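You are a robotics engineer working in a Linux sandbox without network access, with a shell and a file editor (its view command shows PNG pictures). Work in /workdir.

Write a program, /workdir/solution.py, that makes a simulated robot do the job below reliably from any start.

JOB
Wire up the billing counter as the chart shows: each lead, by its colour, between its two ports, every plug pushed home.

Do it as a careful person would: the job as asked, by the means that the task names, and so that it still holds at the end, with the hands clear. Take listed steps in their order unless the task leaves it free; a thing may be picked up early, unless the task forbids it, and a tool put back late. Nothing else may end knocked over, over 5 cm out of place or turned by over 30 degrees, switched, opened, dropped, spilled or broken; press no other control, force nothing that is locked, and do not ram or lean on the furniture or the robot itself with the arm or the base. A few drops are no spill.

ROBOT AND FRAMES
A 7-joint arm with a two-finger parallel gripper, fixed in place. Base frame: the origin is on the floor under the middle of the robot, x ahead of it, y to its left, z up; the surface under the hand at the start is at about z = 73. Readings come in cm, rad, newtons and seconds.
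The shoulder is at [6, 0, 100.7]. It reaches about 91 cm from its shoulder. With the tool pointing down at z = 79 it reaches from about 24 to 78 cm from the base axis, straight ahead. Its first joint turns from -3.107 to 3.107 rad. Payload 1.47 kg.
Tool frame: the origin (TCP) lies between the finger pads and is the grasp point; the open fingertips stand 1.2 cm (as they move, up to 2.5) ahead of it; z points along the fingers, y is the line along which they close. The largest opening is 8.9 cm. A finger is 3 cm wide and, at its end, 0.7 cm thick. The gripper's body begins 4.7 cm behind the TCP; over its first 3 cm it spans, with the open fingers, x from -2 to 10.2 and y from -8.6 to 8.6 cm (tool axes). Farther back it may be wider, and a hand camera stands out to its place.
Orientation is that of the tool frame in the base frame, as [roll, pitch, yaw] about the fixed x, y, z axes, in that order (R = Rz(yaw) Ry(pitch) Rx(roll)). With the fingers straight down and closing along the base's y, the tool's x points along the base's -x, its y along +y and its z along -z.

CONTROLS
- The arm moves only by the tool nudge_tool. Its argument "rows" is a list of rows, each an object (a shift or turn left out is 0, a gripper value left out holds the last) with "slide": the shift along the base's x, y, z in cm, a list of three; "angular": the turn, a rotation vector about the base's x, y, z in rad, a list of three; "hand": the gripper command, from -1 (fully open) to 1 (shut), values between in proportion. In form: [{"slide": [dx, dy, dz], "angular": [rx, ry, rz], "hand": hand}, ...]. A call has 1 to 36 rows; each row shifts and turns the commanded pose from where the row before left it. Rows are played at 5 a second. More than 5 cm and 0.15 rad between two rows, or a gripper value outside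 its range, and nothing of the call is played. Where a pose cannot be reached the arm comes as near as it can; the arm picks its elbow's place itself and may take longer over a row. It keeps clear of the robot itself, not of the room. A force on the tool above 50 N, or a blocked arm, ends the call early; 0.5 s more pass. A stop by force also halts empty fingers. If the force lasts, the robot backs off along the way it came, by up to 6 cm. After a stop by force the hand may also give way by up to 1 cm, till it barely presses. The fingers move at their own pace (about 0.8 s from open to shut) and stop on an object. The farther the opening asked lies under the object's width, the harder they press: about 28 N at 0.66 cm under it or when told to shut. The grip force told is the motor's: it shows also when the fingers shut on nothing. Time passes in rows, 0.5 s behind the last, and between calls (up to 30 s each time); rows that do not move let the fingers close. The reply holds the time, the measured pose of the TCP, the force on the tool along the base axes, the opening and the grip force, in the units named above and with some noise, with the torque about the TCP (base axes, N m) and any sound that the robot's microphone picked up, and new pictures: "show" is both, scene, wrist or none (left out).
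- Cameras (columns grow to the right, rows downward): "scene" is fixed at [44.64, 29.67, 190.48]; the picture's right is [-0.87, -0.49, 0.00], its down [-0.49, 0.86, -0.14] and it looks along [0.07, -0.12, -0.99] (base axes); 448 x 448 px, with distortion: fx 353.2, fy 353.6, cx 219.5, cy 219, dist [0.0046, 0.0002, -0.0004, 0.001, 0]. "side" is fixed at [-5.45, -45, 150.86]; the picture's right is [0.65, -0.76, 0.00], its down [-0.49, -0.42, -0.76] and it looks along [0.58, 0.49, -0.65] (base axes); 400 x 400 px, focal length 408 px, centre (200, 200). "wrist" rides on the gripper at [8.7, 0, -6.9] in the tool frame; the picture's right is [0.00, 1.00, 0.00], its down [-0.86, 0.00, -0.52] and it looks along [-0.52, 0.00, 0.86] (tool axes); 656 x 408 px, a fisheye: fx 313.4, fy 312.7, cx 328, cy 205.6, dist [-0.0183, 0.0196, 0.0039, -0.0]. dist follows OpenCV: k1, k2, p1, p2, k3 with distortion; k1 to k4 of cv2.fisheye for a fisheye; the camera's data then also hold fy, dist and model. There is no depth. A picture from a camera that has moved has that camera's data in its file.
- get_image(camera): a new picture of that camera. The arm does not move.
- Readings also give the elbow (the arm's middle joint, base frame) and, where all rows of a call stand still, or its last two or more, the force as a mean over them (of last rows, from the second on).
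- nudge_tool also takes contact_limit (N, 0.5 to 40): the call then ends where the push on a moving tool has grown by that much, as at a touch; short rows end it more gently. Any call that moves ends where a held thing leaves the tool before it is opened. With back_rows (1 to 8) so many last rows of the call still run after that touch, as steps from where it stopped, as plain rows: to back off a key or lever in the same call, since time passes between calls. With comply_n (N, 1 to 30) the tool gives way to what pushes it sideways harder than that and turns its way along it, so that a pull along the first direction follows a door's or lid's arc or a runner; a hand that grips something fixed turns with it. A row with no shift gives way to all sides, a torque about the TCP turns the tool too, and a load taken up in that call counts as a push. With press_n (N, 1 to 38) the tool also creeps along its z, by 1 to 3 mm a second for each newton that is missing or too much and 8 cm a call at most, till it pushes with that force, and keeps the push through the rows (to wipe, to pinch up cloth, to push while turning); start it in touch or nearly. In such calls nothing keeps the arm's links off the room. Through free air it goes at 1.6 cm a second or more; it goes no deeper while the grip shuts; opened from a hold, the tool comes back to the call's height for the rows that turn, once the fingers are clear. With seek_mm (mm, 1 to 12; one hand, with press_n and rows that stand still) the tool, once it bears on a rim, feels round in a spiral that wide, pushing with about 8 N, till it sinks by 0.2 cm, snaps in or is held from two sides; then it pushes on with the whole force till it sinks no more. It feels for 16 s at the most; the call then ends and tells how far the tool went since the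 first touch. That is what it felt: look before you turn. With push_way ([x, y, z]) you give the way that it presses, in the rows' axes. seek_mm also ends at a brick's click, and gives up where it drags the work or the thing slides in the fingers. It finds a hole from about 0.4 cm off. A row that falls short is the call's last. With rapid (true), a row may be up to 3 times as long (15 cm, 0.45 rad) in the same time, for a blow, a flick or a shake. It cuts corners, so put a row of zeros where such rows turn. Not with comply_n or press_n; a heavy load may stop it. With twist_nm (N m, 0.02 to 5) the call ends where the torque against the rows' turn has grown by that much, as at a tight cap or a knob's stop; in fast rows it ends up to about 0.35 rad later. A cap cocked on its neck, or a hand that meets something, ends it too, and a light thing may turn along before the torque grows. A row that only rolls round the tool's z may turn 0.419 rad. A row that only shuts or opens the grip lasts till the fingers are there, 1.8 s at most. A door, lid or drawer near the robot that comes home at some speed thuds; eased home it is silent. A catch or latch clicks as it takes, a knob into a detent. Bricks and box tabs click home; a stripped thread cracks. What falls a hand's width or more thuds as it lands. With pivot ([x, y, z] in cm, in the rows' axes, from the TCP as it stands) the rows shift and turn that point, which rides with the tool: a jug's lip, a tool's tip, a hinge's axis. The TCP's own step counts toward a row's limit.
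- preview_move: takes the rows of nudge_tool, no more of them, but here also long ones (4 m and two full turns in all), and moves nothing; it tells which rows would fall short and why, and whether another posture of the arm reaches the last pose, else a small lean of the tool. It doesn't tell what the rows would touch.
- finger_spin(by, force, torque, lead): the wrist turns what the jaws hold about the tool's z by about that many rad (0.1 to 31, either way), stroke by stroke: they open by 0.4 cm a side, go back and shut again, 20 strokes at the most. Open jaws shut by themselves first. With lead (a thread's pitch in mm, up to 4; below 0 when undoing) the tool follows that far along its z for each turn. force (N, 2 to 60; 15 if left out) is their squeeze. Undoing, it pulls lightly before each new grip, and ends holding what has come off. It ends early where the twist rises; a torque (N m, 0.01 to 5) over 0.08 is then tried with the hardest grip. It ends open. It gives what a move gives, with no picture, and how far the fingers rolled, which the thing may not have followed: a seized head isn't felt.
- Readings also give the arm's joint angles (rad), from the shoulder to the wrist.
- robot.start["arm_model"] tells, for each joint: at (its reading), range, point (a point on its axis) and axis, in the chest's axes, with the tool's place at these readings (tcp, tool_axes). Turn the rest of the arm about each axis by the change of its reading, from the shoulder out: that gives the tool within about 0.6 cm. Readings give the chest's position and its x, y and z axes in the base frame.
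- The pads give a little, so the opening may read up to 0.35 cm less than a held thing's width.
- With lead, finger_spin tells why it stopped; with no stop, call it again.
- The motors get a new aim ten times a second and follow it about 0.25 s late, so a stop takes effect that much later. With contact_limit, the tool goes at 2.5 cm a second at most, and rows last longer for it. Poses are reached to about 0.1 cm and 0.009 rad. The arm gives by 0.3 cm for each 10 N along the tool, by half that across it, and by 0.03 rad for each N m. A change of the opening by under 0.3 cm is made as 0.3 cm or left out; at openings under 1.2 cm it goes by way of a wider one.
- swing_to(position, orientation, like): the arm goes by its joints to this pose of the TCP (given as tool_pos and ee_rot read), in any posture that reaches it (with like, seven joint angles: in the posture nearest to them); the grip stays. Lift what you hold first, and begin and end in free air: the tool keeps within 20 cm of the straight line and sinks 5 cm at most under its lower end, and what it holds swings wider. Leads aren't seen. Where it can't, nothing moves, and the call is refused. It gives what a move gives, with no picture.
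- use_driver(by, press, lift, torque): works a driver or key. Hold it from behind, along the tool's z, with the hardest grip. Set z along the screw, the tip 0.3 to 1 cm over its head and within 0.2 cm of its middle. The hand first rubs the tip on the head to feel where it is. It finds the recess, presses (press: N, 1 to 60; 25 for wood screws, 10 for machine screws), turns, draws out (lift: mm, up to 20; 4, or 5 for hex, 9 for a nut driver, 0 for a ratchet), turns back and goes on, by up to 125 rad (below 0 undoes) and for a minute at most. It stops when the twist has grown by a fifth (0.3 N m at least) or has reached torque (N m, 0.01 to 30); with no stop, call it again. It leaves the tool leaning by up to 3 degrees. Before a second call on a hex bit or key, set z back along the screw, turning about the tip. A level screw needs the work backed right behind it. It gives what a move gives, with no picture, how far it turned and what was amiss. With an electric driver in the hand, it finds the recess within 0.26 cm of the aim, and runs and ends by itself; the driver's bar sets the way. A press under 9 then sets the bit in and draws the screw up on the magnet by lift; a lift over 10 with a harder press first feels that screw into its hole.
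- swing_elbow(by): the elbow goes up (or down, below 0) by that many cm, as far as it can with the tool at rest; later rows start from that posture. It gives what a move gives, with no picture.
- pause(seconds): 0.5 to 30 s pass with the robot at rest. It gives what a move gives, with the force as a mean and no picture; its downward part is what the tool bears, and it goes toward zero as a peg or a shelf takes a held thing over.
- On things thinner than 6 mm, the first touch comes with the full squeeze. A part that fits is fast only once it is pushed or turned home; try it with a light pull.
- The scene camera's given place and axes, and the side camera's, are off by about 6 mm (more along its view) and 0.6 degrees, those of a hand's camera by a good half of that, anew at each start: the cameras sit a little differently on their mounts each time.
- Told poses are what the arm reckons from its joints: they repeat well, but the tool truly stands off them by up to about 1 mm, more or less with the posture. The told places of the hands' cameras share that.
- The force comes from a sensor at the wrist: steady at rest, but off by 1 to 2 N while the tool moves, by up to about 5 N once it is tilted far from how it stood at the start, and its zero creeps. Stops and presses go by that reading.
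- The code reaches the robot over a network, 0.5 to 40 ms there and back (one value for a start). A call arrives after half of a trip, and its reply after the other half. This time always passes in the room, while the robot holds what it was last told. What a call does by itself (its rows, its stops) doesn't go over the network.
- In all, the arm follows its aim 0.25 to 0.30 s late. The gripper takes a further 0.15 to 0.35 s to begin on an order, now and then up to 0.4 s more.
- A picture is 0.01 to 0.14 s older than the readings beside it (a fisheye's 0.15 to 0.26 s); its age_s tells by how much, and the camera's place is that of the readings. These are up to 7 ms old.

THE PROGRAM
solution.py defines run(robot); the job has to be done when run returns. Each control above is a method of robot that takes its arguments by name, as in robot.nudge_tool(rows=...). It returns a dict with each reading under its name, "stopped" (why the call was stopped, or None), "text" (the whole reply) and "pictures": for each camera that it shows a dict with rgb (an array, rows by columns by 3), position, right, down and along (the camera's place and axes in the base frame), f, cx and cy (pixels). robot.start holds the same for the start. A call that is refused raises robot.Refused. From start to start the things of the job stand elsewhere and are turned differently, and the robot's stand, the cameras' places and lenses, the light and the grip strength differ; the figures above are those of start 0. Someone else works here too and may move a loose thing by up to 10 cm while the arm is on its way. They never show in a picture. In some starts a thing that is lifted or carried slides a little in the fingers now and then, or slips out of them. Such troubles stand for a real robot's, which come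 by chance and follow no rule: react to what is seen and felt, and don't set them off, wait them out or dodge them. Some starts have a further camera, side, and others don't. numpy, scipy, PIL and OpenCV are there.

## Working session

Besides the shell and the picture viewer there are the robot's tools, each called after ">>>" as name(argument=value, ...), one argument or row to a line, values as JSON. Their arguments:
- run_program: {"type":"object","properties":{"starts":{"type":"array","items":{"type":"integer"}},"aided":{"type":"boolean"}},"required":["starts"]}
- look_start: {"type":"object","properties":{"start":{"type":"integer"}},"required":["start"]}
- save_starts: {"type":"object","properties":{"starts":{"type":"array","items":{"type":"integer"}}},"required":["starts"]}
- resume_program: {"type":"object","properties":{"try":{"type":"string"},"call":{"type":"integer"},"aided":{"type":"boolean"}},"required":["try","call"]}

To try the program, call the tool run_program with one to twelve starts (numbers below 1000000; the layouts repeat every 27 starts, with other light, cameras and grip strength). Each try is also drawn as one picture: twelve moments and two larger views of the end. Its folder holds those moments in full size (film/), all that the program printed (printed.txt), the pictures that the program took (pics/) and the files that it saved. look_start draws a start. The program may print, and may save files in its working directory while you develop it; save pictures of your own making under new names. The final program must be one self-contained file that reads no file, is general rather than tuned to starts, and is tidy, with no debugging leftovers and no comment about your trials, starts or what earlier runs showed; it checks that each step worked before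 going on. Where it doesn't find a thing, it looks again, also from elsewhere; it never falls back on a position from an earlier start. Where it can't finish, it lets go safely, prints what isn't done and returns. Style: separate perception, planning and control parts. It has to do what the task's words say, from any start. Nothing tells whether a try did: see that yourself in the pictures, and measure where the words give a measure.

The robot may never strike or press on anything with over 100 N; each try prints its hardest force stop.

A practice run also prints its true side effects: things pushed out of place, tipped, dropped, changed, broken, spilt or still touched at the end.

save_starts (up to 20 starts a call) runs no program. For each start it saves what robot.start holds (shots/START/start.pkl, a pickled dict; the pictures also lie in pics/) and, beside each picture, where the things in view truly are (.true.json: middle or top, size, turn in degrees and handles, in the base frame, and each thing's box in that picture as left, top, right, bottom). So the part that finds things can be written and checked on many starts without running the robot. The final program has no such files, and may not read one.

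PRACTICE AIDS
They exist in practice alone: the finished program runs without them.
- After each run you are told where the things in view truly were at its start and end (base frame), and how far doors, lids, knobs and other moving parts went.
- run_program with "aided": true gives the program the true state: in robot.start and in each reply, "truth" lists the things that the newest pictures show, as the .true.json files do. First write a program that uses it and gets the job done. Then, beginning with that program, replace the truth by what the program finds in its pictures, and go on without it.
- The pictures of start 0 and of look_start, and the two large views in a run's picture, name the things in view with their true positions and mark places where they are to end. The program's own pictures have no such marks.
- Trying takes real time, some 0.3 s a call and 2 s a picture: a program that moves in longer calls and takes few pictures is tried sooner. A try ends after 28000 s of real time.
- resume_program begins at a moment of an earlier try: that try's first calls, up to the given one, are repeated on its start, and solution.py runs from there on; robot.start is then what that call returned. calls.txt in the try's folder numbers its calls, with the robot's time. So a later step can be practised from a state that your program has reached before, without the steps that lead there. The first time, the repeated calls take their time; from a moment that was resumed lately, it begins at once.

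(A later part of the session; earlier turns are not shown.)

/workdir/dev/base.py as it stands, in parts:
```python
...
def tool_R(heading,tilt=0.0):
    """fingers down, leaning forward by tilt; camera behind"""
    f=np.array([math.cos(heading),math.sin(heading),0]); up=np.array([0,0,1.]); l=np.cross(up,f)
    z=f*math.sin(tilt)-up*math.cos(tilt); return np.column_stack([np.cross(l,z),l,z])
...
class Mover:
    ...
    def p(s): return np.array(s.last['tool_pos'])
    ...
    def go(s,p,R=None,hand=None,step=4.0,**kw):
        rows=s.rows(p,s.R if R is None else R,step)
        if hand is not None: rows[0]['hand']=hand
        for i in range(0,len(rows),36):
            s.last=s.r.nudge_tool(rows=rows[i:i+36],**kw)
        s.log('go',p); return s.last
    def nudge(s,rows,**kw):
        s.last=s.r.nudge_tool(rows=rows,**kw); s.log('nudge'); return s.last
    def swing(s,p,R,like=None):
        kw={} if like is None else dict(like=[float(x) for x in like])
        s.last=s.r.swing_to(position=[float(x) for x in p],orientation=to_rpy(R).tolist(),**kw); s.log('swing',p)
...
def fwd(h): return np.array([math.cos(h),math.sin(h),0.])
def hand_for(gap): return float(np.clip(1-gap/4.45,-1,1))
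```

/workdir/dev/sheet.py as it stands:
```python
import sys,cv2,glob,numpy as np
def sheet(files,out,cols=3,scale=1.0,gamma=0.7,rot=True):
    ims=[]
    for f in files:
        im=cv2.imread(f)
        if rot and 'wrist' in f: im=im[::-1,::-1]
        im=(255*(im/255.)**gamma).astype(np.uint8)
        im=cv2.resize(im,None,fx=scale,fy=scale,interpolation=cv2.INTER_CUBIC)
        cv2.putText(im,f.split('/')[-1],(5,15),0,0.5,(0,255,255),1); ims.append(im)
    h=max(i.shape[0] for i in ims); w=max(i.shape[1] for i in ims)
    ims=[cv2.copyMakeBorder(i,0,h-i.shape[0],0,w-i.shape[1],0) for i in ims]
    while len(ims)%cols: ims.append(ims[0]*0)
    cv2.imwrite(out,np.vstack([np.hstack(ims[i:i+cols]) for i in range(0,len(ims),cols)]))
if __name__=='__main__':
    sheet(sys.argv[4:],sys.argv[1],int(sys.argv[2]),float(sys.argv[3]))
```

>>> resume_program(
  try="006_start0",
  call=14,
)

```text
start 0: the program ran to its end; ended at 109 s after 60 calls; force stops 0; side effects: till purple lead a is still touched; picture: runs/008_start0/film.png
truly, at the start (base frame, cm): yellow lead middle [34.6, 40.2, 73.4]; yellow plug middle [46.5, 48.9, 73.7], turned -66.0 degrees; yellow plug middle [48.0, 42.4, 73.8], turned -64.0 degrees; blue lead middle [42.4, 34.3, 73.3]; blue plug middle [56.4, 34.1, 73.6], turned -100.0 degrees; blue plug middle [54.6, 27.2, 73.6], turned -106.0 degrees; purple lead middle [36.5, 10.2, 73.4]; purple plug middle [49.9, 14.8, 73.6], turned -86.0 degrees; purple plug middle [50.2, 7.5, 73.6], turned -85.0 degrees; green lead middle [42.5, 4.1, 73.3]; green plug middle [56.6, 1.9, 73.7], turned -114.0 degrees; green plug middle [53.7, -4.7, 73.7], turned -114.0 degrees; red lead middle [35.6, -16.5, 73.3]; red plug middle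 [46.8, -8.0, 73.7], turned -68.0 degrees; red plug middle [49.6, -14.7, 73.7], turned -68.0 degrees; orange lead middle [34.1, -26.5, 73.3]
truly, at the end (base frame, cm): yellow lead middle [34.6, 40.2, 73.4]; yellow plug middle [46.5, 48.9, 73.7], turned -66.0 degrees; yellow plug middle [48.0, 42.4, 73.8], turned -64.0 degrees; blue lead middle [42.4, 34.3, 73.3]; blue plug middle [56.4, 34.1, 73.6], turned -100.0 degrees; blue plug middle [54.6, 27.2, 73.6], turned -106.0 degrees; purple lead middle [42.8, 22.9, 74.2]; purple plug middle [58.6, 29.5, 77.1], turned -90.0 degrees; purple plug middle [50.5, 7.7, 73.6], turned -127.0 degrees; green lead middle [42.5, 4.1, 73.3]; green plug middle [56.6, 1.9, 73.7], turned -114.0 degrees; green plug middle [53.7, -4.7, 73.7], turned -114.0 degrees; red lead middle [35.6, -16.5, 73.3]; red plug middle [46.8, -8.0, 73.7], turned -68.0 degrees; red plug middle [49.6, -14.7, 73.7], turned -68.0 degrees; orange lead middle [34.1, -26.5, 73.3]
.02 -0.05] [-8.5, 0.0, 1.0] [-0.04, 0.06, -0.02] [-3.14, 0.251, 3.138] []
-0.2 0 [-1.36 -0.16  0.09] [-0.7, 0.6, -0.4] [-0.09, -0.11, -0.02] [3.14, 0.262, 3.136] []
      [-0.83 -0.2   0.03] [-3.5, 0.4, 0.7] [-0.09, -0.04, -0.03] [3.142, 0.258, 3.136] []
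      [-0.82 -0.12 -0.08] [-12.3, -1.0, 3.0] [-0.12, 0.06, -0.13] [-3.138, 0.25, 3.138] []
-0.3 0 [-1.31 -0.29  0.09] [-0.7, 0.4, -0.2] [-0.06, -0.1, -0.01] [3.14, 0.262, 3.137] []
      [-0.83 -0.28 -0.03] [-3.5, 0.3, 0.2] [-0.08, -0.07, -0.03] [3.141, 0.258, 3.136] []
      [-0.83 -0.19 -0.12] [-11.6, -1.1, 2.8] [-0.1, 0.06, -0.11] [-3.138, 0.25, 3.138] []
0 0.1 [-1.3  -0.04  0.13] [-0.9, 0.3, -0.1] [-0.04, -0.12, -0.01] [3.14, 0.262, 3.136] []
      [-0.79 -0.   -0.  ] [-2.6, 1.1, -2.3] [-0.05, 0.0, 0.02] [3.14, 0.257, 3.138] []
      [-0.61  0.04  0.02] [-8.8, -0.3, -0.1] [-0.05, 0.09, -0.02] [-3.14, 0.251, 3.138] []
0 0.2 [-1.29 -0.01  0.25] [-0.8, 0.5, -0.2] [-0.08, -0.12, -0.01] [3.14, 0.262, 3.136] []
      [-0.77 -0.03  0.16] [-2.4, 0.5, -1.2] [-0.08, -0.07, -0.02] [3.142, 0.258, 3.136] []
      [-0.6   0.02  0.07] [-8.5, -0.6, -0.8] [-0.09, 0.12, -0.04] [-3.14, 0.249, 3.136] []
0 0.3 [-1.31  0.    0.37] [-0.8, 0.4, -0.2] [-0.06, -0.11, -0.01] [3.14, 0.262, 3.136] []
      [-0.77  0.03  0.26] [-2.3, 0.8, -1.3] [-0.07, -0.01, 0.01] [-3.141, 0.258, 3.136] []
      [-0.61 -0.    0.16] [-7.7, 0.0, -1.2] [-0.05, 0.13, -0.02] [-3.14, 0.249, 3.138] []
0 -0.1 [-1.31  0.02 -0.04] [-0.3, 0.6, -0.1] [-0.09, -0.04, -0.01] [3.14, 0.26, 3.136] []
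      [-0.75 -0.01  0.1 ] [-2.7, 0.7, 2.6] [-0.07, -0.09, -0.01] [3.14, 0.262, 3.136] []
      [-0.61  0.03  0.1 ] [-8.3, -0.7, 4.9] [-0.1, -0.03, -0.05] [-3.14, 0.257, 3.138] []
0 -0.2 [-1.28 -0.07 -0.17] [-0.5, 0.5, 0.0] [-0.08, -0.07, -0.02] [-3.141, 0.26, 3.136] []
      [-0.78  0.   -0.15] [-3.1, 0.6, -0.2] [-0.09, -0.01, -0.01] [-3.141, 0.258, 3.136] []
      [-0.78  0.04 -0.21] [-10.6, -0.9, 2.8] [-0.09, 0.06, -0.01] [-3.14, 0.251, 3.14] []
0 -0.3 [-1.28 -0.   -0.28] [-0.6, 0.4, 0.0] [-0.06, -0.06, -0.01] [3.142, 0.26, 3.136] []
      [-0.79 -0.01 -0.24] [-2.3, 0.8, 0.1] [0.0, -0.02, 0.02] [3.14, 0.26, 3.138] []
      [-0.79  0.05 -0.38] [-11.9, -0.9, 3.4] [-0.06, 0.1, -0.02] [-3.14, 0.249, 3.14] []
0 -0.4 [-1.3  -0.02 -0.39] [-0.5, 0.3, -0.1] [-0.05, -0.06, -0.01] [3.142, 0.26, 3.136] []
      [-0.8  -0.   -0.36] [-2.5, 0.9, -0.4] [-0.03, -0.01, 0.02] [3.14, 0.26, 3.138] []
      [-0.78  0.06 -0.43] [-12.6, -1.0, 3.7] [-0.05, 0.13, 0.02] [-3.14, 0.25, 3.14] []
```

```bash
cd /workdir; cat runs/008_start0/printed.txt
```

```text
0 0 [-1.31 -0.03  0.09] [-0.4, 0.4, -0.3] [-0.06, -0.05, -0.01] [-3.14, 0.262, -3.139] []
      [-0.81 -0.04 -0.06] [-2.8, -0.2, -2.1] [-0.09, 0.03, -0.03] [-3.14, 0.257, -3.142] []
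      [-0.61  0.06 -0.07] [-9.5, -1.5, 0.2] [-0.09, 0.07, -0.07] [-3.138, 0.251, -3.14] []
0.1 0 [-1.27  0.09  0.07] [-0.5, 0.7, -0.1] [-0.1, -0.06, -0.02] [-3.14, 0.262, -3.14] []
      [-0.83  0.1  -0.04] [-2.8, -0.1, -2.1] [-0.1, 0.01, -0.04] [-3.14, 0.257, 3.142] []
      [-0.67  0.13 -0.06] [-10.2, -2.2, 0.5] [-0.14, 0.08, -0.09] [-3.136, 0.251, -3.14] []
0.2 0 [-1.31  0.24  0.04] [-0.8, 0.3, -0.3] [-0.05, -0.11, 0.0] [-3.14, 0.262, -3.14] []
      [-0.84  0.23  0.03] [-3.3, 0.5, 0.3] [-0.11, -0.07, -0.01] [-3.14, 0.259, -3.14] []
      [-0.85  0.32 -0.04] [-11.8, -1.1, 2.4] [-0.08, 0.09, 0.0] [-3.14, 0.248, -3.141] []
0.3 0 [-1.3   0.25  0.05] [-0.6, 0.2, -0.3] [-0.03, -0.08, 0.0] [3.14, 0.261, 3.136] []
      [-0.84  0.29  0.  ] [-3.5, 0.2, 0.7] [-0.08, -0.04, -0.02] [3.141, 0.258, 3.138] []
      [-0.85  0.39 -0.07] [-12.5, -1.5, 3.3] [-0.1, 0.09, -0.01] [-3.14, 0.249, 3.14] []
0.4 0 [-1.27  0.39  0.05] [-0.9, 0.5, -0.2] [-0.08, -0.12, -0.01] [3.14, 0.262, 3.137] []
      [-0.84  0.4   0.05] [-3.1, 0.6, 0.4] [-0.05, -0.03, 0.02] [3.141, 0.258, 3.138] []
      [-0.84  0.45 -0.09] [-12.0, -1.2, 2.0] [-0.1, 0.07, -0.01] [-3.14, 0.248, 3.14] []
-0.1 0 [-1.34 -0.13  0.06] [-0.7, 0.5, -0.2] [-0.08, -0.1, -0.02] [3.14, 0.262, 3.137] []
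      [-0.8  -0.09 -0.05] [-3.1, 0.7, -1.0] [-0.03, 0.0, 0.0] [3.141, 0.256, 3.136] []
      [-0.65  0.02 -0.05] [-8.5, 0.0, 1.0] [-0.04, 0.06, -0.02] [-3.14, 0.251, 3.138] []
-0.2 0 [-1.36 -0.16  0.09] [-0.7, 0.6, -0.4] [-0.09, -0.11, -0.02] [3.14, 0.262, 3.136] []
      [-0.83 -0.2   0.03] [-3.5, 0.4, 0.7] [-0.09, -0.04, -0.03] [3.142, 0.258, 3.136] []
      [-0.82 -0.12 -0.08] [-12.3, -1.0, 3.0] [-0.12, 0.06, -0.13] [-3.138, 0.25, 3.138] []
-0.3 0 [-1.31 -0.29  0.09] [-0.7, 0.4, -0.2] [-0.06, -0.1, -0.01] [3.14, 0.262, 3.137] []
      [-0.83 -0.28 -0.03] [-3.5, 0.3, 0.2] [-0.08, -0.07, -0.03] [3.141, 0.258, 3.136] []
      [-0.83 -0.19 -0.12] [-11.6, -1.1, 2.8] [-0.1, 0.06, -0.11] [-3.138, 0.25, 3.138] []
0 0.1 [-1.3  -0.04  0.13] [-0.9, 0.3, -0.1] [-0.04, -0.12, -0.01] [3.14, 0.262, 3.136] []
      [-0.79 -0.   -0.  ] [-2.6, 1.1, -2.3] [-0.05, 0.0, 0.02] [3.14, 0.257, 3.138] []
      [-0.61  0.04  0.02] [-8.8, -0.3, -0.1] [-0.05, 0.09, -0.02] [-3.14, 0.251, 3.138] []
0 0.2 [-1.29 -0.01  0.25] [-0.8, 0.5, -0.2] [-0.08, -0.12, -0.01] [3.14, 0.262, 3.136] []
      [-0.77 -0.03  0.16] [-2.4, 0.5, -1.2] [-0.08, -0.07, -0.02] [3.142, 0.258, 3.136] []
      [-0.6   0.02  0.07] [-8.5, -0.6, -0.8] [-0.09, 0.12, -0.04] [-3.14, 0.249, 3.136] []
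0 0.3 [-1.31  0.    0.37] [-0.8, 0.4, -0.2] [-0.06, -0.11, -0.01] [3.14, 0.262, 3.136] []
      [-0.77  0.03  0.26] [-2.3, 0.8, -1.3] [-0.07, -0.01, 0.01] [-3.141, 0.258, 3.136] []
      [-0.61 -0.    0.16] [-7.7, 0.0, -1.2] [-0.05, 0.13, -0.02] [-3.14, 0.249, 3.138] []
0 -0.1 [-1.31  0.02 -0.04] [-0.3, 0.6, -0.1] [-0.09, -0.04, -0.01] [3.14, 0.26, 3.136] []
      [-0.75 -0.01  0.1 ] [-2.7, 0.7, 2.6] [-0.07, -0.09, -0.01] [3.14, 0.262, 3.136] []
      [-0.61  0.03  0.1 ] [-8.3, -0.7, 4.9] [-0.1, -0.03, -0.05] [-3.14, 0.257, 3.138] []
0 -0.2 [-1.28 -0.07 -0.17] [-0.5, 0.5, 0.0] [-0.08, -0.07, -0.02] [-3.141, 0.26, 3.136] []
      [-0.78  0.   -0.15] [-3.1, 0.6, -0.2] [-0.09, -0.01, -0.01] [-3.141, 0.258, 3.136] []
      [-0.78  0.04 -0.21] [-10.6, -0.9, 2.8] [-0.09, 0.06, -0.01] [-3.14, 0.251, 3.14] []
0 -0.3 [-1.28 -0.   -0.28] [-0.6, 0.4, 0.0] [-0.06, -0.06, -0.01] [3.142, 0.26, 3.136] []
      [-0.79 -0.01 -0.24] [-2.3, 0.8, 0.1] [0.0, -0.02, 0.02] [3.14, 0.26, 3.138] []
      [-0.79  0.05 -0.38] [-11.9, -0.9, 3.4] [-0.06, 0.1, -0.02] [-3.14, 0.249, 3.14] []
0 -0.4 [-1.3  -0.02 -0.39] [-0.5, 0.3, -0.1] [-0.05, -0.06, -0.01] [3.142, 0.26, 3.136] []
      [-0.8  -0.   -0.36] [-2.5, 0.9, -0.4] [-0.03, -0.01, 0.02] [3.14, 0.26, 3.138] []
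      [-0.78  0.06 -0.43] [-12.6, -1.0, 3.7] [-0.05, 0.13, 0.02] [-3.14, 0.25, 3.14] []
```

```bash
cd /workdir; cat > solution.py <<'E'
import sys; sys.path.insert(0,'/workdir/dev')
from base import *
import os,time
def run(robot):
    m=Mover(robot); t0=time.time()
    def log(what,p=None):
        l=m.last; print(what,None if p is None else np.round(p,1),l['time_s'],l['tool_pos'],l['ee_rot'],l['joint angles'],l['elbow'],l['stopped'] or '')
    m.log=log
    th=math.radians(15); R=tool_R(0,th)
    m.go([52,30,90],R)
    for y in [-10,-30]:
        r=robot.preview_move(rows=[dict(slide=[0,y-30,-5])]); print(r['text'],{k:v for k,v in r.items() if k!='text'})
    r=robot.preview_move(rows=[dict(slide=[0,0,-10]),dict(angular=[0,0,1]),dict(angular=[0,0,1]),dict(angular=[0,0,-2]),dict(slide=[10,30,0])]); print(r['text'])
    for y in [20,10,0,-10,-20,-30]:
        m.go([52,y,88],R)
    m.go([52,10,88],R)
    for h in [20,40,60,80,0,-40,-80,-120]:
        m.go([48,10,88],tool_R(math.radians(h),th))
    m.go([45,0,105],R)
    m.swing([45,-15,105],R,like=[-0.5,0,0,1.7,0,1.2,2.6])
    for y in [-30,-10,0,10,20,30]:
        m.go([52,y,88],R)
    print(time.time()-t0)
E
```

```text
(no output)
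```

>>> run_program(
  starts=[0],
)

```text
start 0: the program ran to its end; ended at 44 s after 27 calls; force stops 0; side effects: none; picture: runs/009_start0/film.png
truly, at the start (base frame, cm): yellow lead middle [34.6, 40.2, 73.4]; yellow plug middle [46.5, 48.9, 73.7], turned -66.0 degrees; yellow plug middle [48.0, 42.4, 73.8], turned -64.0 degrees; blue lead middle [42.4, 34.3, 73.3]; blue plug middle [56.4, 34.1, 73.6], turned -100.0 degrees; blue plug middle [54.6, 27.2, 73.6], turned -106.0 degrees; purple lead middle [36.5, 10.2, 73.4]; purple plug middle [49.9, 14.8, 73.6], turned -86.0 degrees; purple plug middle [50.2, 7.5, 73.6], turned -85.0 degrees; green lead middle [42.5, 4.1, 73.3]; green plug middle [56.6, 1.9, 73.7], turned -114.0 degrees; green plug middle [53.7, -4.7, 73.7], turned -114.0 degrees; red lead middle [35.6, -16.5, 73.3]; red plug middle [46.8, -8.0, 73.7], turned -68.0 degrees; red plug middle [49.6, -14.7, 73.7], turned -68.0 degrees; orange lead middle [34.1, -26.5, 73.3]
truly, at the end (base frame, cm): yellow lead middle [34.6, 40.2, 73.4]; yellow plug middle [46.5, 48.9, 73.7], turned -66.0 degrees; yellow plug middle [48.0, 42.4, 73.8], turned -64.0 degrees; blue lead middle [42.4, 34.3, 73.3]; blue plug middle [56.4, 34.1, 73.6], turned -100.0 degrees; blue plug middle [54.6, 27.2, 73.6], turned -106.0 degrees; purple lead middle [36.5, 10.2, 73.4]; purple plug middle [49.9, 14.8, 73.6], turned -86.0 degrees; purple plug middle [50.2, 7.5, 73.6], turned -85.0 degrees; green lead middle [42.5, 4.1, 73.3]; green plug middle [56.6, 1.9, 73.7], turned -114.0 degrees; green plug middle [53.7, -4.7, 73.7], turned -114.0 degrees; red lead middle [35.6, -16.5, 73.3]; red plug middle [46.8, -8.0, 73.7], turned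 -68.0 degrees; red plug middle [49.6, -14.7, 73.7], turned -68.0 degrees; orange lead middle [34.1, -26.5, 73.3]
] 10.3 [51.95, -30.04, 88.02] [3.14, 0.264, 3.14] [1.283, -1.054, -1.623, 1.998, -1.127, 1.059, -3.065] [3.81, -25.99, 114.99] 
go [52 10 88] 13.9 [51.98, 9.99, 88.04] [-3.142, 0.26, 3.14] [1.833, -0.724, -1.503, 2.328, -1.105, 0.913, -2.142] [16.0, -17.12, 122.9] 
go [48 10 88] 15.1 [47.92, 9.96, 88.03] [-3.14, 0.265, -2.789] [1.656, -0.857, -1.375, 2.47, -1.136, 0.92, -2.482] [12.99, -20.89, 120.68] 
go [48 10 88] 16.2 [48.09, 10.01, 87.99] [-3.136, 0.26, -2.442] [1.679, -0.979, -1.401, 2.438, -1.129, 0.979, -2.871] [13.71, -23.1, 117.8] 
go [48 10 88] 17.5 [48.0, 10.04, 87.97] [3.133, 0.266, -2.138] [1.888, -1.801, -1.225, 2.358, -1.504, 1.71, -3.068] [19.68, -25.89, 95.81] 
go [48 10 88] 18.2 [47.98, 10.04, 87.98] [3.136, 0.262, -2.14] [1.951, -1.943, -1.161, 2.358, -1.581, 1.857, -3.061] [20.88, -24.3, 91.99] 
go [48 10 88] 20.4 [47.99, 9.97, 87.97] [-3.142, 0.257, 3.138] [1.918, -1.555, -1.26, 2.423, -1.566, 1.67, -1.948] [20.58, -25.8, 102.79] 
go [48 10 88] 22.1 [48.01, 10.02, 88.0] [3.141, 0.26, 2.449] [2.051, -1.429, -1.274, 2.33, -1.508, 1.782, -1.211] [23.72, -23.2, 106.3] 
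go [48 10 88] 23.9 [47.96, 9.98, 87.99] [-3.14, 0.262, 1.747] [2.173, -1.335, -1.325, 2.166, -1.368, 1.864, -0.532] [26.2, -20.41, 108.81] 
go [48 10 88] 25.7 [48.03, 9.98, 88.02] [3.14, 0.265, 1.047] [2.227, -1.283, -1.386, 2.014, -1.21, 1.873, 0.091] [27.1, -18.9, 110.01] 
go [ 45   0 105] 29.6 [44.89, -0.11, 105.03] [3.138, 0.262, 3.138] [1.881, -1.583, -0.745, 2.225, -1.271, 2.077, -2.135] [18.4, -26.9, 104.2] 
swing [ 45 -15 105] 35.5 [45.0, -14.99, 104.96] [-3.14, 0.259, -3.14] [-0.901, -0.435, 0.405, 2.255, 0.33, 1.079, 2.505] [2.7, 7.5, 129.31] 
go [ 52 -30  88] 37.3 [52.1, -30.0, 88.04] [-3.141, 0.265, -3.14] [-0.956, 0.248, 0.353, 2.086, 0.12, 0.611, 2.424] [14.4, -8.68, 127.92] 
go [ 52 -10  88] 39.1 [51.81, -10.03, 87.91] [-3.14, 0.263, 3.138] [-0.705, -0.024, 0.478, 2.429, 0.148, 0.48, 2.796] [10.59, -0.7, 130.1] 
go [52  0 88] 40.2 [52.04, 0.05, 88.1] [3.138, 0.262, 3.14] [-0.623, -0.068, 0.628, 2.463, 0.087, 0.473, 3.079] [9.6, 1.21, 130.21] 
go [52 10 88] 41.5 [52.07, 9.93, 87.92] [-3.14, 0.264, -3.138] [-1.297, -0.284, 1.536, 2.407, 0.435, 0.525, 3.058] [8.91, 9.1, 128.91] 
go [52 20 88] 42.6 [52.04, 20.04, 88.08] [3.138, 0.26, 3.14] [-1.307, -0.583, 1.691, 2.243, 0.761, 0.703, 3.058] [6.68, 17.48, 124.8] 
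go [52 30 88] 43.8 [52.05, 29.98, 88.04] [-3.14, 0.263, 3.14] [-1.285, -1.07, 1.614, 1.997, 1.141, 1.073, 3.061] [3.8, 26.19, 114.59] 
26.042238473892212
```

```bash
cd /workdir; cat runs/009_start0/printed.txt
```

```text
go [52 30 90] 2.8 [51.99, 30.16, 90.01] [-3.14, 0.262, -3.141] [0.682, 0.206, -0.063, 2.056, -0.223, 0.681, -2.358] [14.81, 6.8, 128.3] 
every row is in reach {'stopped': None, 'every row is in reach': '', 'pictures': {}}
every row is in reach {'stopped': None, 'every row is in reach': '', 'pictures': {}}
would fall short: row 3, 4, 5 (row 3: joint 7 at its end (1 is at the shoulder); short by 0.0 cm and 0.768 rad; no clear posture reaches the last pose from here)
go [52 20 88] 4.1 [52.0, 19.9, 87.98] [-3.14, 0.262, -3.141] [0.552, 0.084, -0.117, 2.292, -0.197, 0.538, -2.548] [12.8, 3.5, 129.51] 
go [52 10 88] 5.4 [51.94, 10.0, 88.08] [3.141, 0.264, -3.141] [0.428, -0.021, -0.201, 2.423, -0.133, 0.487, -2.808] [10.5, 0.9, 130.1] 
go [52  0 88] 6.7 [52.04, 0.05, 87.93] [3.141, 0.262, -3.139] [0.838, -0.077, -0.843, 2.464, -0.119, 0.469, -3.056] [9.7, -1.71, 130.21] 
go [ 52 -10  88] 8.0 [52.0, -10.05, 87.98] [3.14, 0.261, -3.14] [1.29, -0.291, -1.531, 2.405, -0.442, 0.531, -3.061] [8.78, -9.31, 128.79] 
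go [ 52 -20  88] 9.2 [52.06, -20.01, 87.99] [3.14, 0.262, 3.14] [1.309, -0.578, -1.696, 2.244, -0.749, 0.695, -3.065] [6.7, -17.41, 124.9] 
go [ 52 -30  88] 10.3 [51.95, -30.04, 88.02] [3.14, 0.264, 3.14] [1.283, -1.054, -1.623, 1.998, -1.127, 1.059, -3.065] [3.81, -25.99, 114.99] 
go [52 10 88] 13.9 [51.98, 9.99, 88.04] [-3.142, 0.26, 3.14] [1.833, -0.724, -1.503, 2.328, -1.105, 0.913, -2.142] [16.0, -17.12, 122.9] 
go [48 10 88] 15.1 [47.92, 9.96, 88.03] [-3.14, 0.265, -2.789] [1.656, -0.857, -1.375, 2.47, -1.136, 0.92, -2.482] [12.99, -20.89, 120.68] 
go [48 10 88] 16.2 [48.09, 10.01, 87.99] [-3.136, 0.26, -2.442] [1.679, -0.979, -1.401, 2.438, -1.129, 0.979, -2.871] [13.71, -23.1, 117.8] 
go [48 10 88] 17.5 [48.0, 10.04, 87.97] [3.133, 0.266, -2.138] [1.888, -1.801, -1.225, 2.358, -1.504, 1.71, -3.068] [19.68, -25.89, 95.81] 
go [48 10 88] 18.2 [47.98, 10.04, 87.98] [3.136, 0.262, -2.14] [1.951, -1.943, -1.161, 2.358, -1.581, 1.857, -3.061] [20.88, -24.3, 91.99] 
go [48 10 88] 20.4 [47.99, 9.97, 87.97] [-3.142, 0.257, 3.138] [1.918, -1.555, -1.26, 2.423, -1.566, 1.67, -1.948] [20.58, -25.8, 102.79] 
go [48 10 88] 22.1 [48.01, 10.02, 88.0] [3.141, 0.26, 2.449] [2.051, -1.429, -1.274, 2.33, -1.508, 1.782, -1.211] [23.72, -23.2, 106.3] 
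go [48 10 88] 23.9 [47.96, 9.98, 87.99] [-3.14, 0.262, 1.747] [2.173, -1.335, -1.325, 2.166, -1.368, 1.864, -0.532] [26.2, -20.41, 108.81] 
go [48 10 88] 25.7 [48.03, 9.98, 88.02] [3.14, 0.265, 1.047] [2.227, -1.283, -1.386, 2.014, -1.21, 1.873, 0.091] [27.1, -18.9, 110.01] 
go [ 45   0 105] 29.6 [44.89, -0.11, 105.03] [3.138, 0.262, 3.138] [1.881, -1.583, -0.745, 2.225, -1.271, 2.077, -2.135] [18.4, -26.9, 104.2] 
swing [ 45 -15 105] 35.5 [45.0, -14.99, 104.96] [-3.14, 0.259, -3.14] [-0.901, -0.435, 0.405, 2.255, 0.33, 1.079, 2.505] [2.7, 7.5, 129.31] 
go [ 52 -30  88] 37.3 [52.1, -30.0, 88.04] [-3.141, 0.265, -3.14] [-0.956, 0.248, 0.353, 2.086, 0.12, 0.611, 2.424] [14.4, -8.68, 127.92] 
go [ 52 -10  88] 39.1 [51.81, -10.03, 87.91] [-3.14, 0.263, 3.138] [-0.705, -0.024, 0.478, 2.429, 0.148, 0.48, 2.796] [10.59, -0.7, 130.1] 
go [52  0 88] 40.2 [52.04, 0.05, 88.1] [3.138, 0.262, 3.14] [-0.623, -0.068, 0.628, 2.463, 0.087, 0.473, 3.079] [9.6, 1.21, 130.21] 
go [52 10 88] 41.5 [52.07, 9.93, 87.92] [-3.14, 0.264, -3.138] [-1.297, -0.284, 1.536, 2.407, 0.435, 0.525, 3.058] [8.91, 9.1, 128.91] 
go [52 20 88] 42.6 [52.04, 20.04, 88.08] [3.138, 0.26, 3.14] [-1.307, -0.583, 1.691, 2.243, 0.761, 0.703, 3.058] [6.68, 17.48, 124.8] 
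go [52 30 88] 43.8 [52.05, 29.98, 88.04] [-3.14, 0.263, 3.14] [-1.285, -1.07, 1.614, 1.997, 1.141, 1.073, 3.061] [3.8, 26.19, 114.59] 
26.042238473892212
```

```bash
cd /workdir; cat > solution.py <<'E'
import sys; sys.path.insert(0,'/workdir/dev')
from base import *
import os,time
def run(robot):
    m=Mover(robot); m.log=lambda *a:None
    def plugs():
        r=m.nudge([{}],show='wrist'); L=[t for t in r['truth'] if t['name']=='purple plug']
        for t in L: print('   ',t)
        return L
    near=np.array([49.9,14.8,73.6])
    for k in range(3):
        m.go([near[0],near[1],83],tool_R(0,0),hand=hand_for(3.6))
        t=min(plugs(),key=lambda t:np.linalg.norm(t['centre']-near)); near=np.array(t['centre'])
        h=math.radians(t['yaw']+90); th=0.1 if k<2 else math.radians(15); R=tool_R(h,th)
        front=near+1.55*fwd(h); p=front-2.44*fwd(h); p[2]=75.9 if k==2 else 75.75
        m.go(p+[0,0,3],R); m.go(p,R,step=1); m.nudge([dict(hand=1)]); m.nudge([{}],show='wrist'); print(m.last['finger_gap'])
        g=m.R.T@(front-m.p); g[1]=0
        m.go(m.p+[0,0,9],R)
        if k==2: break
        R2=Rot.from_rotvec(fwd(h)*math.radians(-85)).as_matrix()@R
        m.go(m.p,R2); plugs()
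        m.nudge([dict(slide=[0,0,-0.3])]*25,contact_limit=4); print(m.last['tool_pos'],m.last['stopped'],m.last['joint angles']); 
        m.nudge([dict(slide=[0,0,0.5])]); plugs()
        m.nudge([dict(hand=hand_for(3))]); m.nudge([dict(slide=(-m.R[:,2]*3).tolist())]); print(m.last['text'][-100:])
        m.go(m.p+[0,0,6],R2)
    R=tool_R(0,th); port=np.array([61.39,29.53,77.08]); t=port-R@g
    m.go(t-[4,0,0],R); m.go(t-[1.3,0,0],R); m.go(t-[1.3,0,0],R); plugs()
    for n in [5,10,20,30]:
        r=m.nudge([{}]*8,press_n=n,push_way=[1,0,0]); print('   ',np.round(m.p+m.R@g-port,2),r['force'],r['text'].split('chest axes')[1].split('\n')[1:])
    plugs()
E
```

```text
(no output)
```

>>> run_program(
  starts=[0],
  aided=true,
)

```text
start 0: the program ran to its end; ended at 68 s after 46 calls; force stops 0; side effects: till purple lead b is still touched; picture: runs/010_start0/film.png
truly, at the start (base frame, cm): yellow lead middle [34.6, 40.2, 73.4]; yellow plug middle [46.5, 48.9, 73.7], turned -66.0 degrees; yellow plug middle [48.0, 42.4, 73.8], turned -64.0 degrees; blue lead middle [42.4, 34.3, 73.3]; blue plug middle [56.4, 34.1, 73.6], turned -100.0 degrees; blue plug middle [54.6, 27.2, 73.6], turned -106.0 degrees; purple lead middle [36.5, 10.2, 73.4]; purple plug middle [49.9, 14.8, 73.6], turned -86.0 degrees; purple plug middle [50.2, 7.5, 73.6], turned -85.0 degrees; green lead middle [42.5, 4.1, 73.3]; green plug middle [56.6, 1.9, 73.7], turned -114.0 degrees; green plug middle [53.7, -4.7, 73.7], turned -114.0 degrees; red lead middle [35.6, -16.5, 73.3]; red plug middle [46.8, -8.0, 73.7], turned -68.0 degrees; red plug middle [49.6, -14.7, 73.7], turned -68.0 degrees; orange lead middle [34.1, -26.5, 73.3]
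truly, at the end (base frame, cm): yellow lead middle [34.6, 40.2, 73.4]; yellow plug middle [46.5, 48.9, 73.7], turned -66.0 degrees; yellow plug middle [48.0, 42.4, 73.8], turned -64.0 degrees; blue lead middle [42.4, 34.3, 73.3]; blue plug middle [56.4, 34.1, 73.6], turned -100.0 degrees; blue plug middle [54.6, 27.2, 73.6], turned -106.0 degrees; purple lead middle [46.4, 21.1, 74.2]; purple plug middle [48.2, 4.5, 73.6], turned -158.0 degrees; purple plug middle [59.9, 29.5, 77.0], turned -90.0 degrees; green lead middle [42.5, 4.4, 73.3]; green plug middle [56.2, 2.1, 73.7], turned -120.0 degrees; green plug middle [53.7, -4.7, 73.7], turned -114.0 degrees; red lead middle [35.6, -16.5, 73.3]; red plug middle [46.8, -8.0, 73.7], turned -68.0 degrees; red plug middle [49.6, -14.7, 73.7], turned -68.0 degrees; orange lead middle [34.1, -26.5, 73.3]
12.7, 78.9], 'size': [1.8, 1.2, 4.9], 'yaw': -86.0, 'tilt': 90, 'foot_top_z': [78.0, 79.9]}
    {'name': 'purple plug', 'centre': [50.2, 7.5, 73.6], 'size': [1.8, 1.2, 4.9], 'yaw': -85.0, 'tilt': 90, 'foot_top_z': [73.0, 74.2]}
est position: [-0.02, -0.02, 100.69]
chest axes: [[1.0, 0.0, 0.0], [0.0, 1.0, 0.0], [0.0, 0.0, 1.0]]
    {'name': 'purple plug', 'centre': [50.6, 10.0, 73.6], 'size': [1.8, 1.2, 4.9], 'yaw': -106.0, 'tilt': 90, 'foot_top_z': [73.0, 74.2]}
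    {'name': 'purple plug', 'centre': [50.2, 7.5, 73.6], 'size': [1.8, 1.2, 4.9], 'yaw': -85.0, 'tilt': 90, 'foot_top_z': [73.0, 74.2]}
1.82
    {'name': 'purple plug', 'centre': [49.7, 7.2, 84.5], 'size': [1.8, 1.2, 4.9], 'yaw': -92.0, 'tilt': 89, 'foot_top_z': [83.4, 85.5]}
    {'name': 'purple plug', 'centre': [50.3, 7.6, 73.6], 'size': [1.8, 1.2, 4.9], 'yaw': -87.0, 'tilt': 89, 'foot_top_z': [73.0, 74.2]}
[49.79, 10.27, 78.64] stopped in row 22: the force on the tool changed by as much as was asked; the commanded pose now lies on the row's line, as far along as the tool got [0.824, 1.133, -0.243, 1.347, -0.66, 1.895, -2.14]
    {'name': 'purple plug', 'centre': [49.7, 7.2, 78.9], 'size': [1.8, 1.2, 4.9], 'yaw': -93.0, 'tilt': 89, 'foot_top_z': [77.9, 79.9]}
    {'name': 'purple plug', 'centre': [50.4, 7.6, 73.6], 'size': [1.8, 1.2, 4.9], 'yaw': -87.0, 'tilt': 89, 'foot_top_z': [73.0, 74.2]}
est position: [-0.02, -0.02, 100.69]
chest axes: [[1.0, 0.0, 0.0], [0.0, 1.0, 0.0], [0.0, 0.0, 1.0]]
    {'name': 'purple plug', 'centre': [48.4, 3.5, 73.7], 'size': [1.8, 1.2, 4.9], 'yaw': -139.0, 'tilt': 86, 'foot_top_z': [72.9, 74.5]}
    {'name': 'purple plug', 'centre': [50.4, 7.6, 73.6], 'size': [1.8, 1.2, 4.9], 'yaw': -87.0, 'tilt': 90, 'foot_top_z': [73.0, 74.2]}
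1.82
    {'name': 'purple plug', 'centre': [48.2, 4.5, 73.6], 'size': [1.8, 1.2, 4.9], 'yaw': -158.0, 'tilt': 90, 'foot_top_z': [73.0, 74.2]}
    {'name': 'purple plug', 'centre': [58.5, 29.4, 77.1], 'size': [1.8, 1.2, 4.9], 'yaw': -90.0, 'tilt': 90, 'foot_top_z': [76.5, 77.7]}
    [-0.63  0.03 -0.08] [-4.4, -0.3, -0.7] []
    [-0.47  0.07 -0.06] [-10.5, -1.5, 1.7] []
    [ 0.16  0.08 -0.08] [-20.5, -3.8, 6.0] ['heard: snap']
    [ 0.18  0.08 -0.12] [-29.8, -7.0, 10.0] []
    {'name': 'purple plug', 'centre': [48.2, 4.5, 73.6], 'size': [1.8, 1.2, 4.9], 'yaw': -158.0, 'tilt': 90, 'foot_top_z': [73.0, 74.2]}
    {'name': 'purple plug', 'centre': [59.9, 29.5, 77.0], 'size': [1.8, 1.2, 4.9], 'yaw': -90.0, 'tilt': 89, 'foot_top_z': [76.4, 77.6]}
```

```bash
cd /workdir; cat runs/010_start0/printed.txt;  python3 dev/sheet.py tmp/s.png 4 0.75 $(ls runs/010_start0/pics/*wrist.png | tail -n +2)
```

```text
    {'name': 'purple plug', 'centre': [49.9, 14.8, 73.6], 'size': [1.8, 1.2, 4.9], 'yaw': -86.0, 'tilt': 90, 'foot_top_z': [73.0, 74.2]}
    {'name': 'purple plug', 'centre': [50.2, 7.5, 73.6], 'size': [1.8, 1.2, 4.9], 'yaw': -85.0, 'tilt': 90, 'foot_top_z': [73.0, 74.2]}
1.82
    {'name': 'purple plug', 'centre': [50.1, 12.7, 84.6], 'size': [1.8, 1.2, 4.9], 'yaw': -86.0, 'tilt': 90, 'foot_top_z': [83.6, 85.5]}
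    {'name': 'purple plug', 'centre': [50.2, 7.5, 73.6], 'size': [1.8, 1.2, 4.9], 'yaw': -85.0, 'tilt': 90, 'foot_top_z': [73.0, 74.2]}
[49.0, 14.7, 78.61] stopped in row 22: the force on the tool changed by as much as was asked; the commanded pose now lies on the row's line, as far along as the tool got [1.018, 0.995, -0.255, 1.627, -0.813, 1.682, -2.094]
    {'name': 'purple plug', 'centre': [50.1, 12.7, 78.9], 'size': [1.8, 1.2, 4.9], 'yaw': -86.0, 'tilt': 90, 'foot_top_z': [78.0, 79.9]}
    {'name': 'purple plug', 'centre': [50.2, 7.5, 73.6], 'size': [1.8, 1.2, 4.9], 'yaw': -85.0, 'tilt': 90, 'foot_top_z': [73.0, 74.2]}
est position: [-0.02, -0.02, 100.69]
chest axes: [[1.0, 0.0, 0.0], [0.0, 1.0, 0.0], [0.0, 0.0, 1.0]]
    {'name': 'purple plug', 'centre': [50.6, 10.0, 73.6], 'size': [1.8, 1.2, 4.9], 'yaw': -106.0, 'tilt': 90, 'foot_top_z': [73.0, 74.2]}
    {'name': 'purple plug', 'centre': [50.2, 7.5, 73.6], 'size': [1.8, 1.2, 4.9], 'yaw': -85.0, 'tilt': 90, 'foot_top_z': [73.0, 74.2]}
1.82
    {'name': 'purple plug', 'centre': [49.7, 7.2, 84.5], 'size': [1.8, 1.2, 4.9], 'yaw': -92.0, 'tilt': 89, 'foot_top_z': [83.4, 85.5]}
    {'name': 'purple plug', 'centre': [50.3, 7.6, 73.6], 'size': [1.8, 1.2, 4.9], 'yaw': -87.0, 'tilt': 89, 'foot_top_z': [73.0, 74.2]}
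[49.79, 10.27, 78.64] stopped in row 22: the force on the tool changed by as much as was asked; the commanded pose now lies on the row's line, as far along as the tool got [0.824, 1.133, -0.243, 1.347, -0.66, 1.895, -2.14]
    {'name': 'purple plug', 'centre': [49.7, 7.2, 78.9], 'size': [1.8, 1.2, 4.9], 'yaw': -93.0, 'tilt': 89, 'foot_top_z': [77.9, 79.9]}
    {'name': 'purple plug', 'centre': [50.4, 7.6, 73.6], 'size': [1.8, 1.2, 4.9], 'yaw': -87.0, 'tilt': 89, 'foot_top_z': [73.0, 74.2]}
est position: [-0.02, -0.02, 100.69]
chest axes: [[1.0, 0.0, 0.0], [0.0, 1.0, 0.0], [0.0, 0.0, 1.0]]
    {'name': 'purple plug', 'centre': [48.4, 3.5, 73.7], 'size': [1.8, 1.2, 4.9], 'yaw': -139.0, 'tilt': 86, 'foot_top_z': [72.9, 74.5]}
    {'name': 'purple plug', 'centre': [50.4, 7.6, 73.6], 'size': [1.8, 1.2, 4.9], 'yaw': -87.0, 'tilt': 90, 'foot_top_z': [73.0, 74.2]}
1.82
    {'name': 'purple plug', 'centre': [48.2, 4.5, 73.6], 'size': [1.8, 1.2, 4.9], 'yaw': -158.0, 'tilt': 90, 'foot_top_z': [73.0, 74.2]}
    {'name': 'purple plug', 'centre': [58.5, 29.4, 77.1], 'size': [1.8, 1.2, 4.9], 'yaw': -90.0, 'tilt': 90, 'foot_top_z': [76.5, 77.7]}
    [-0.63  0.03 -0.08] [-4.4, -0.3, -0.7] []
    [-0.47  0.07 -0.06] [-10.5, -1.5, 1.7] []
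    [ 0.16  0.08 -0.08] [-20.5, -3.8, 6.0] ['heard: snap']
    [ 0.18  0.08 -0.12] [-29.8, -7.0, 10.0] []
    {'name': 'purple plug', 'centre': [48.2, 4.5, 73.6], 'size': [1.8, 1.2, 4.9], 'yaw': -158.0, 'tilt': 90, 'foot_top_z': [73.0, 74.2]}
    {'name': 'purple plug', 'centre': [59.9, 29.5, 77.0], 'size': [1.8, 1.2, 4.9], 'yaw': -90.0, 'tilt': 89, 'foot_top_z': [76.4, 77.6]}
```

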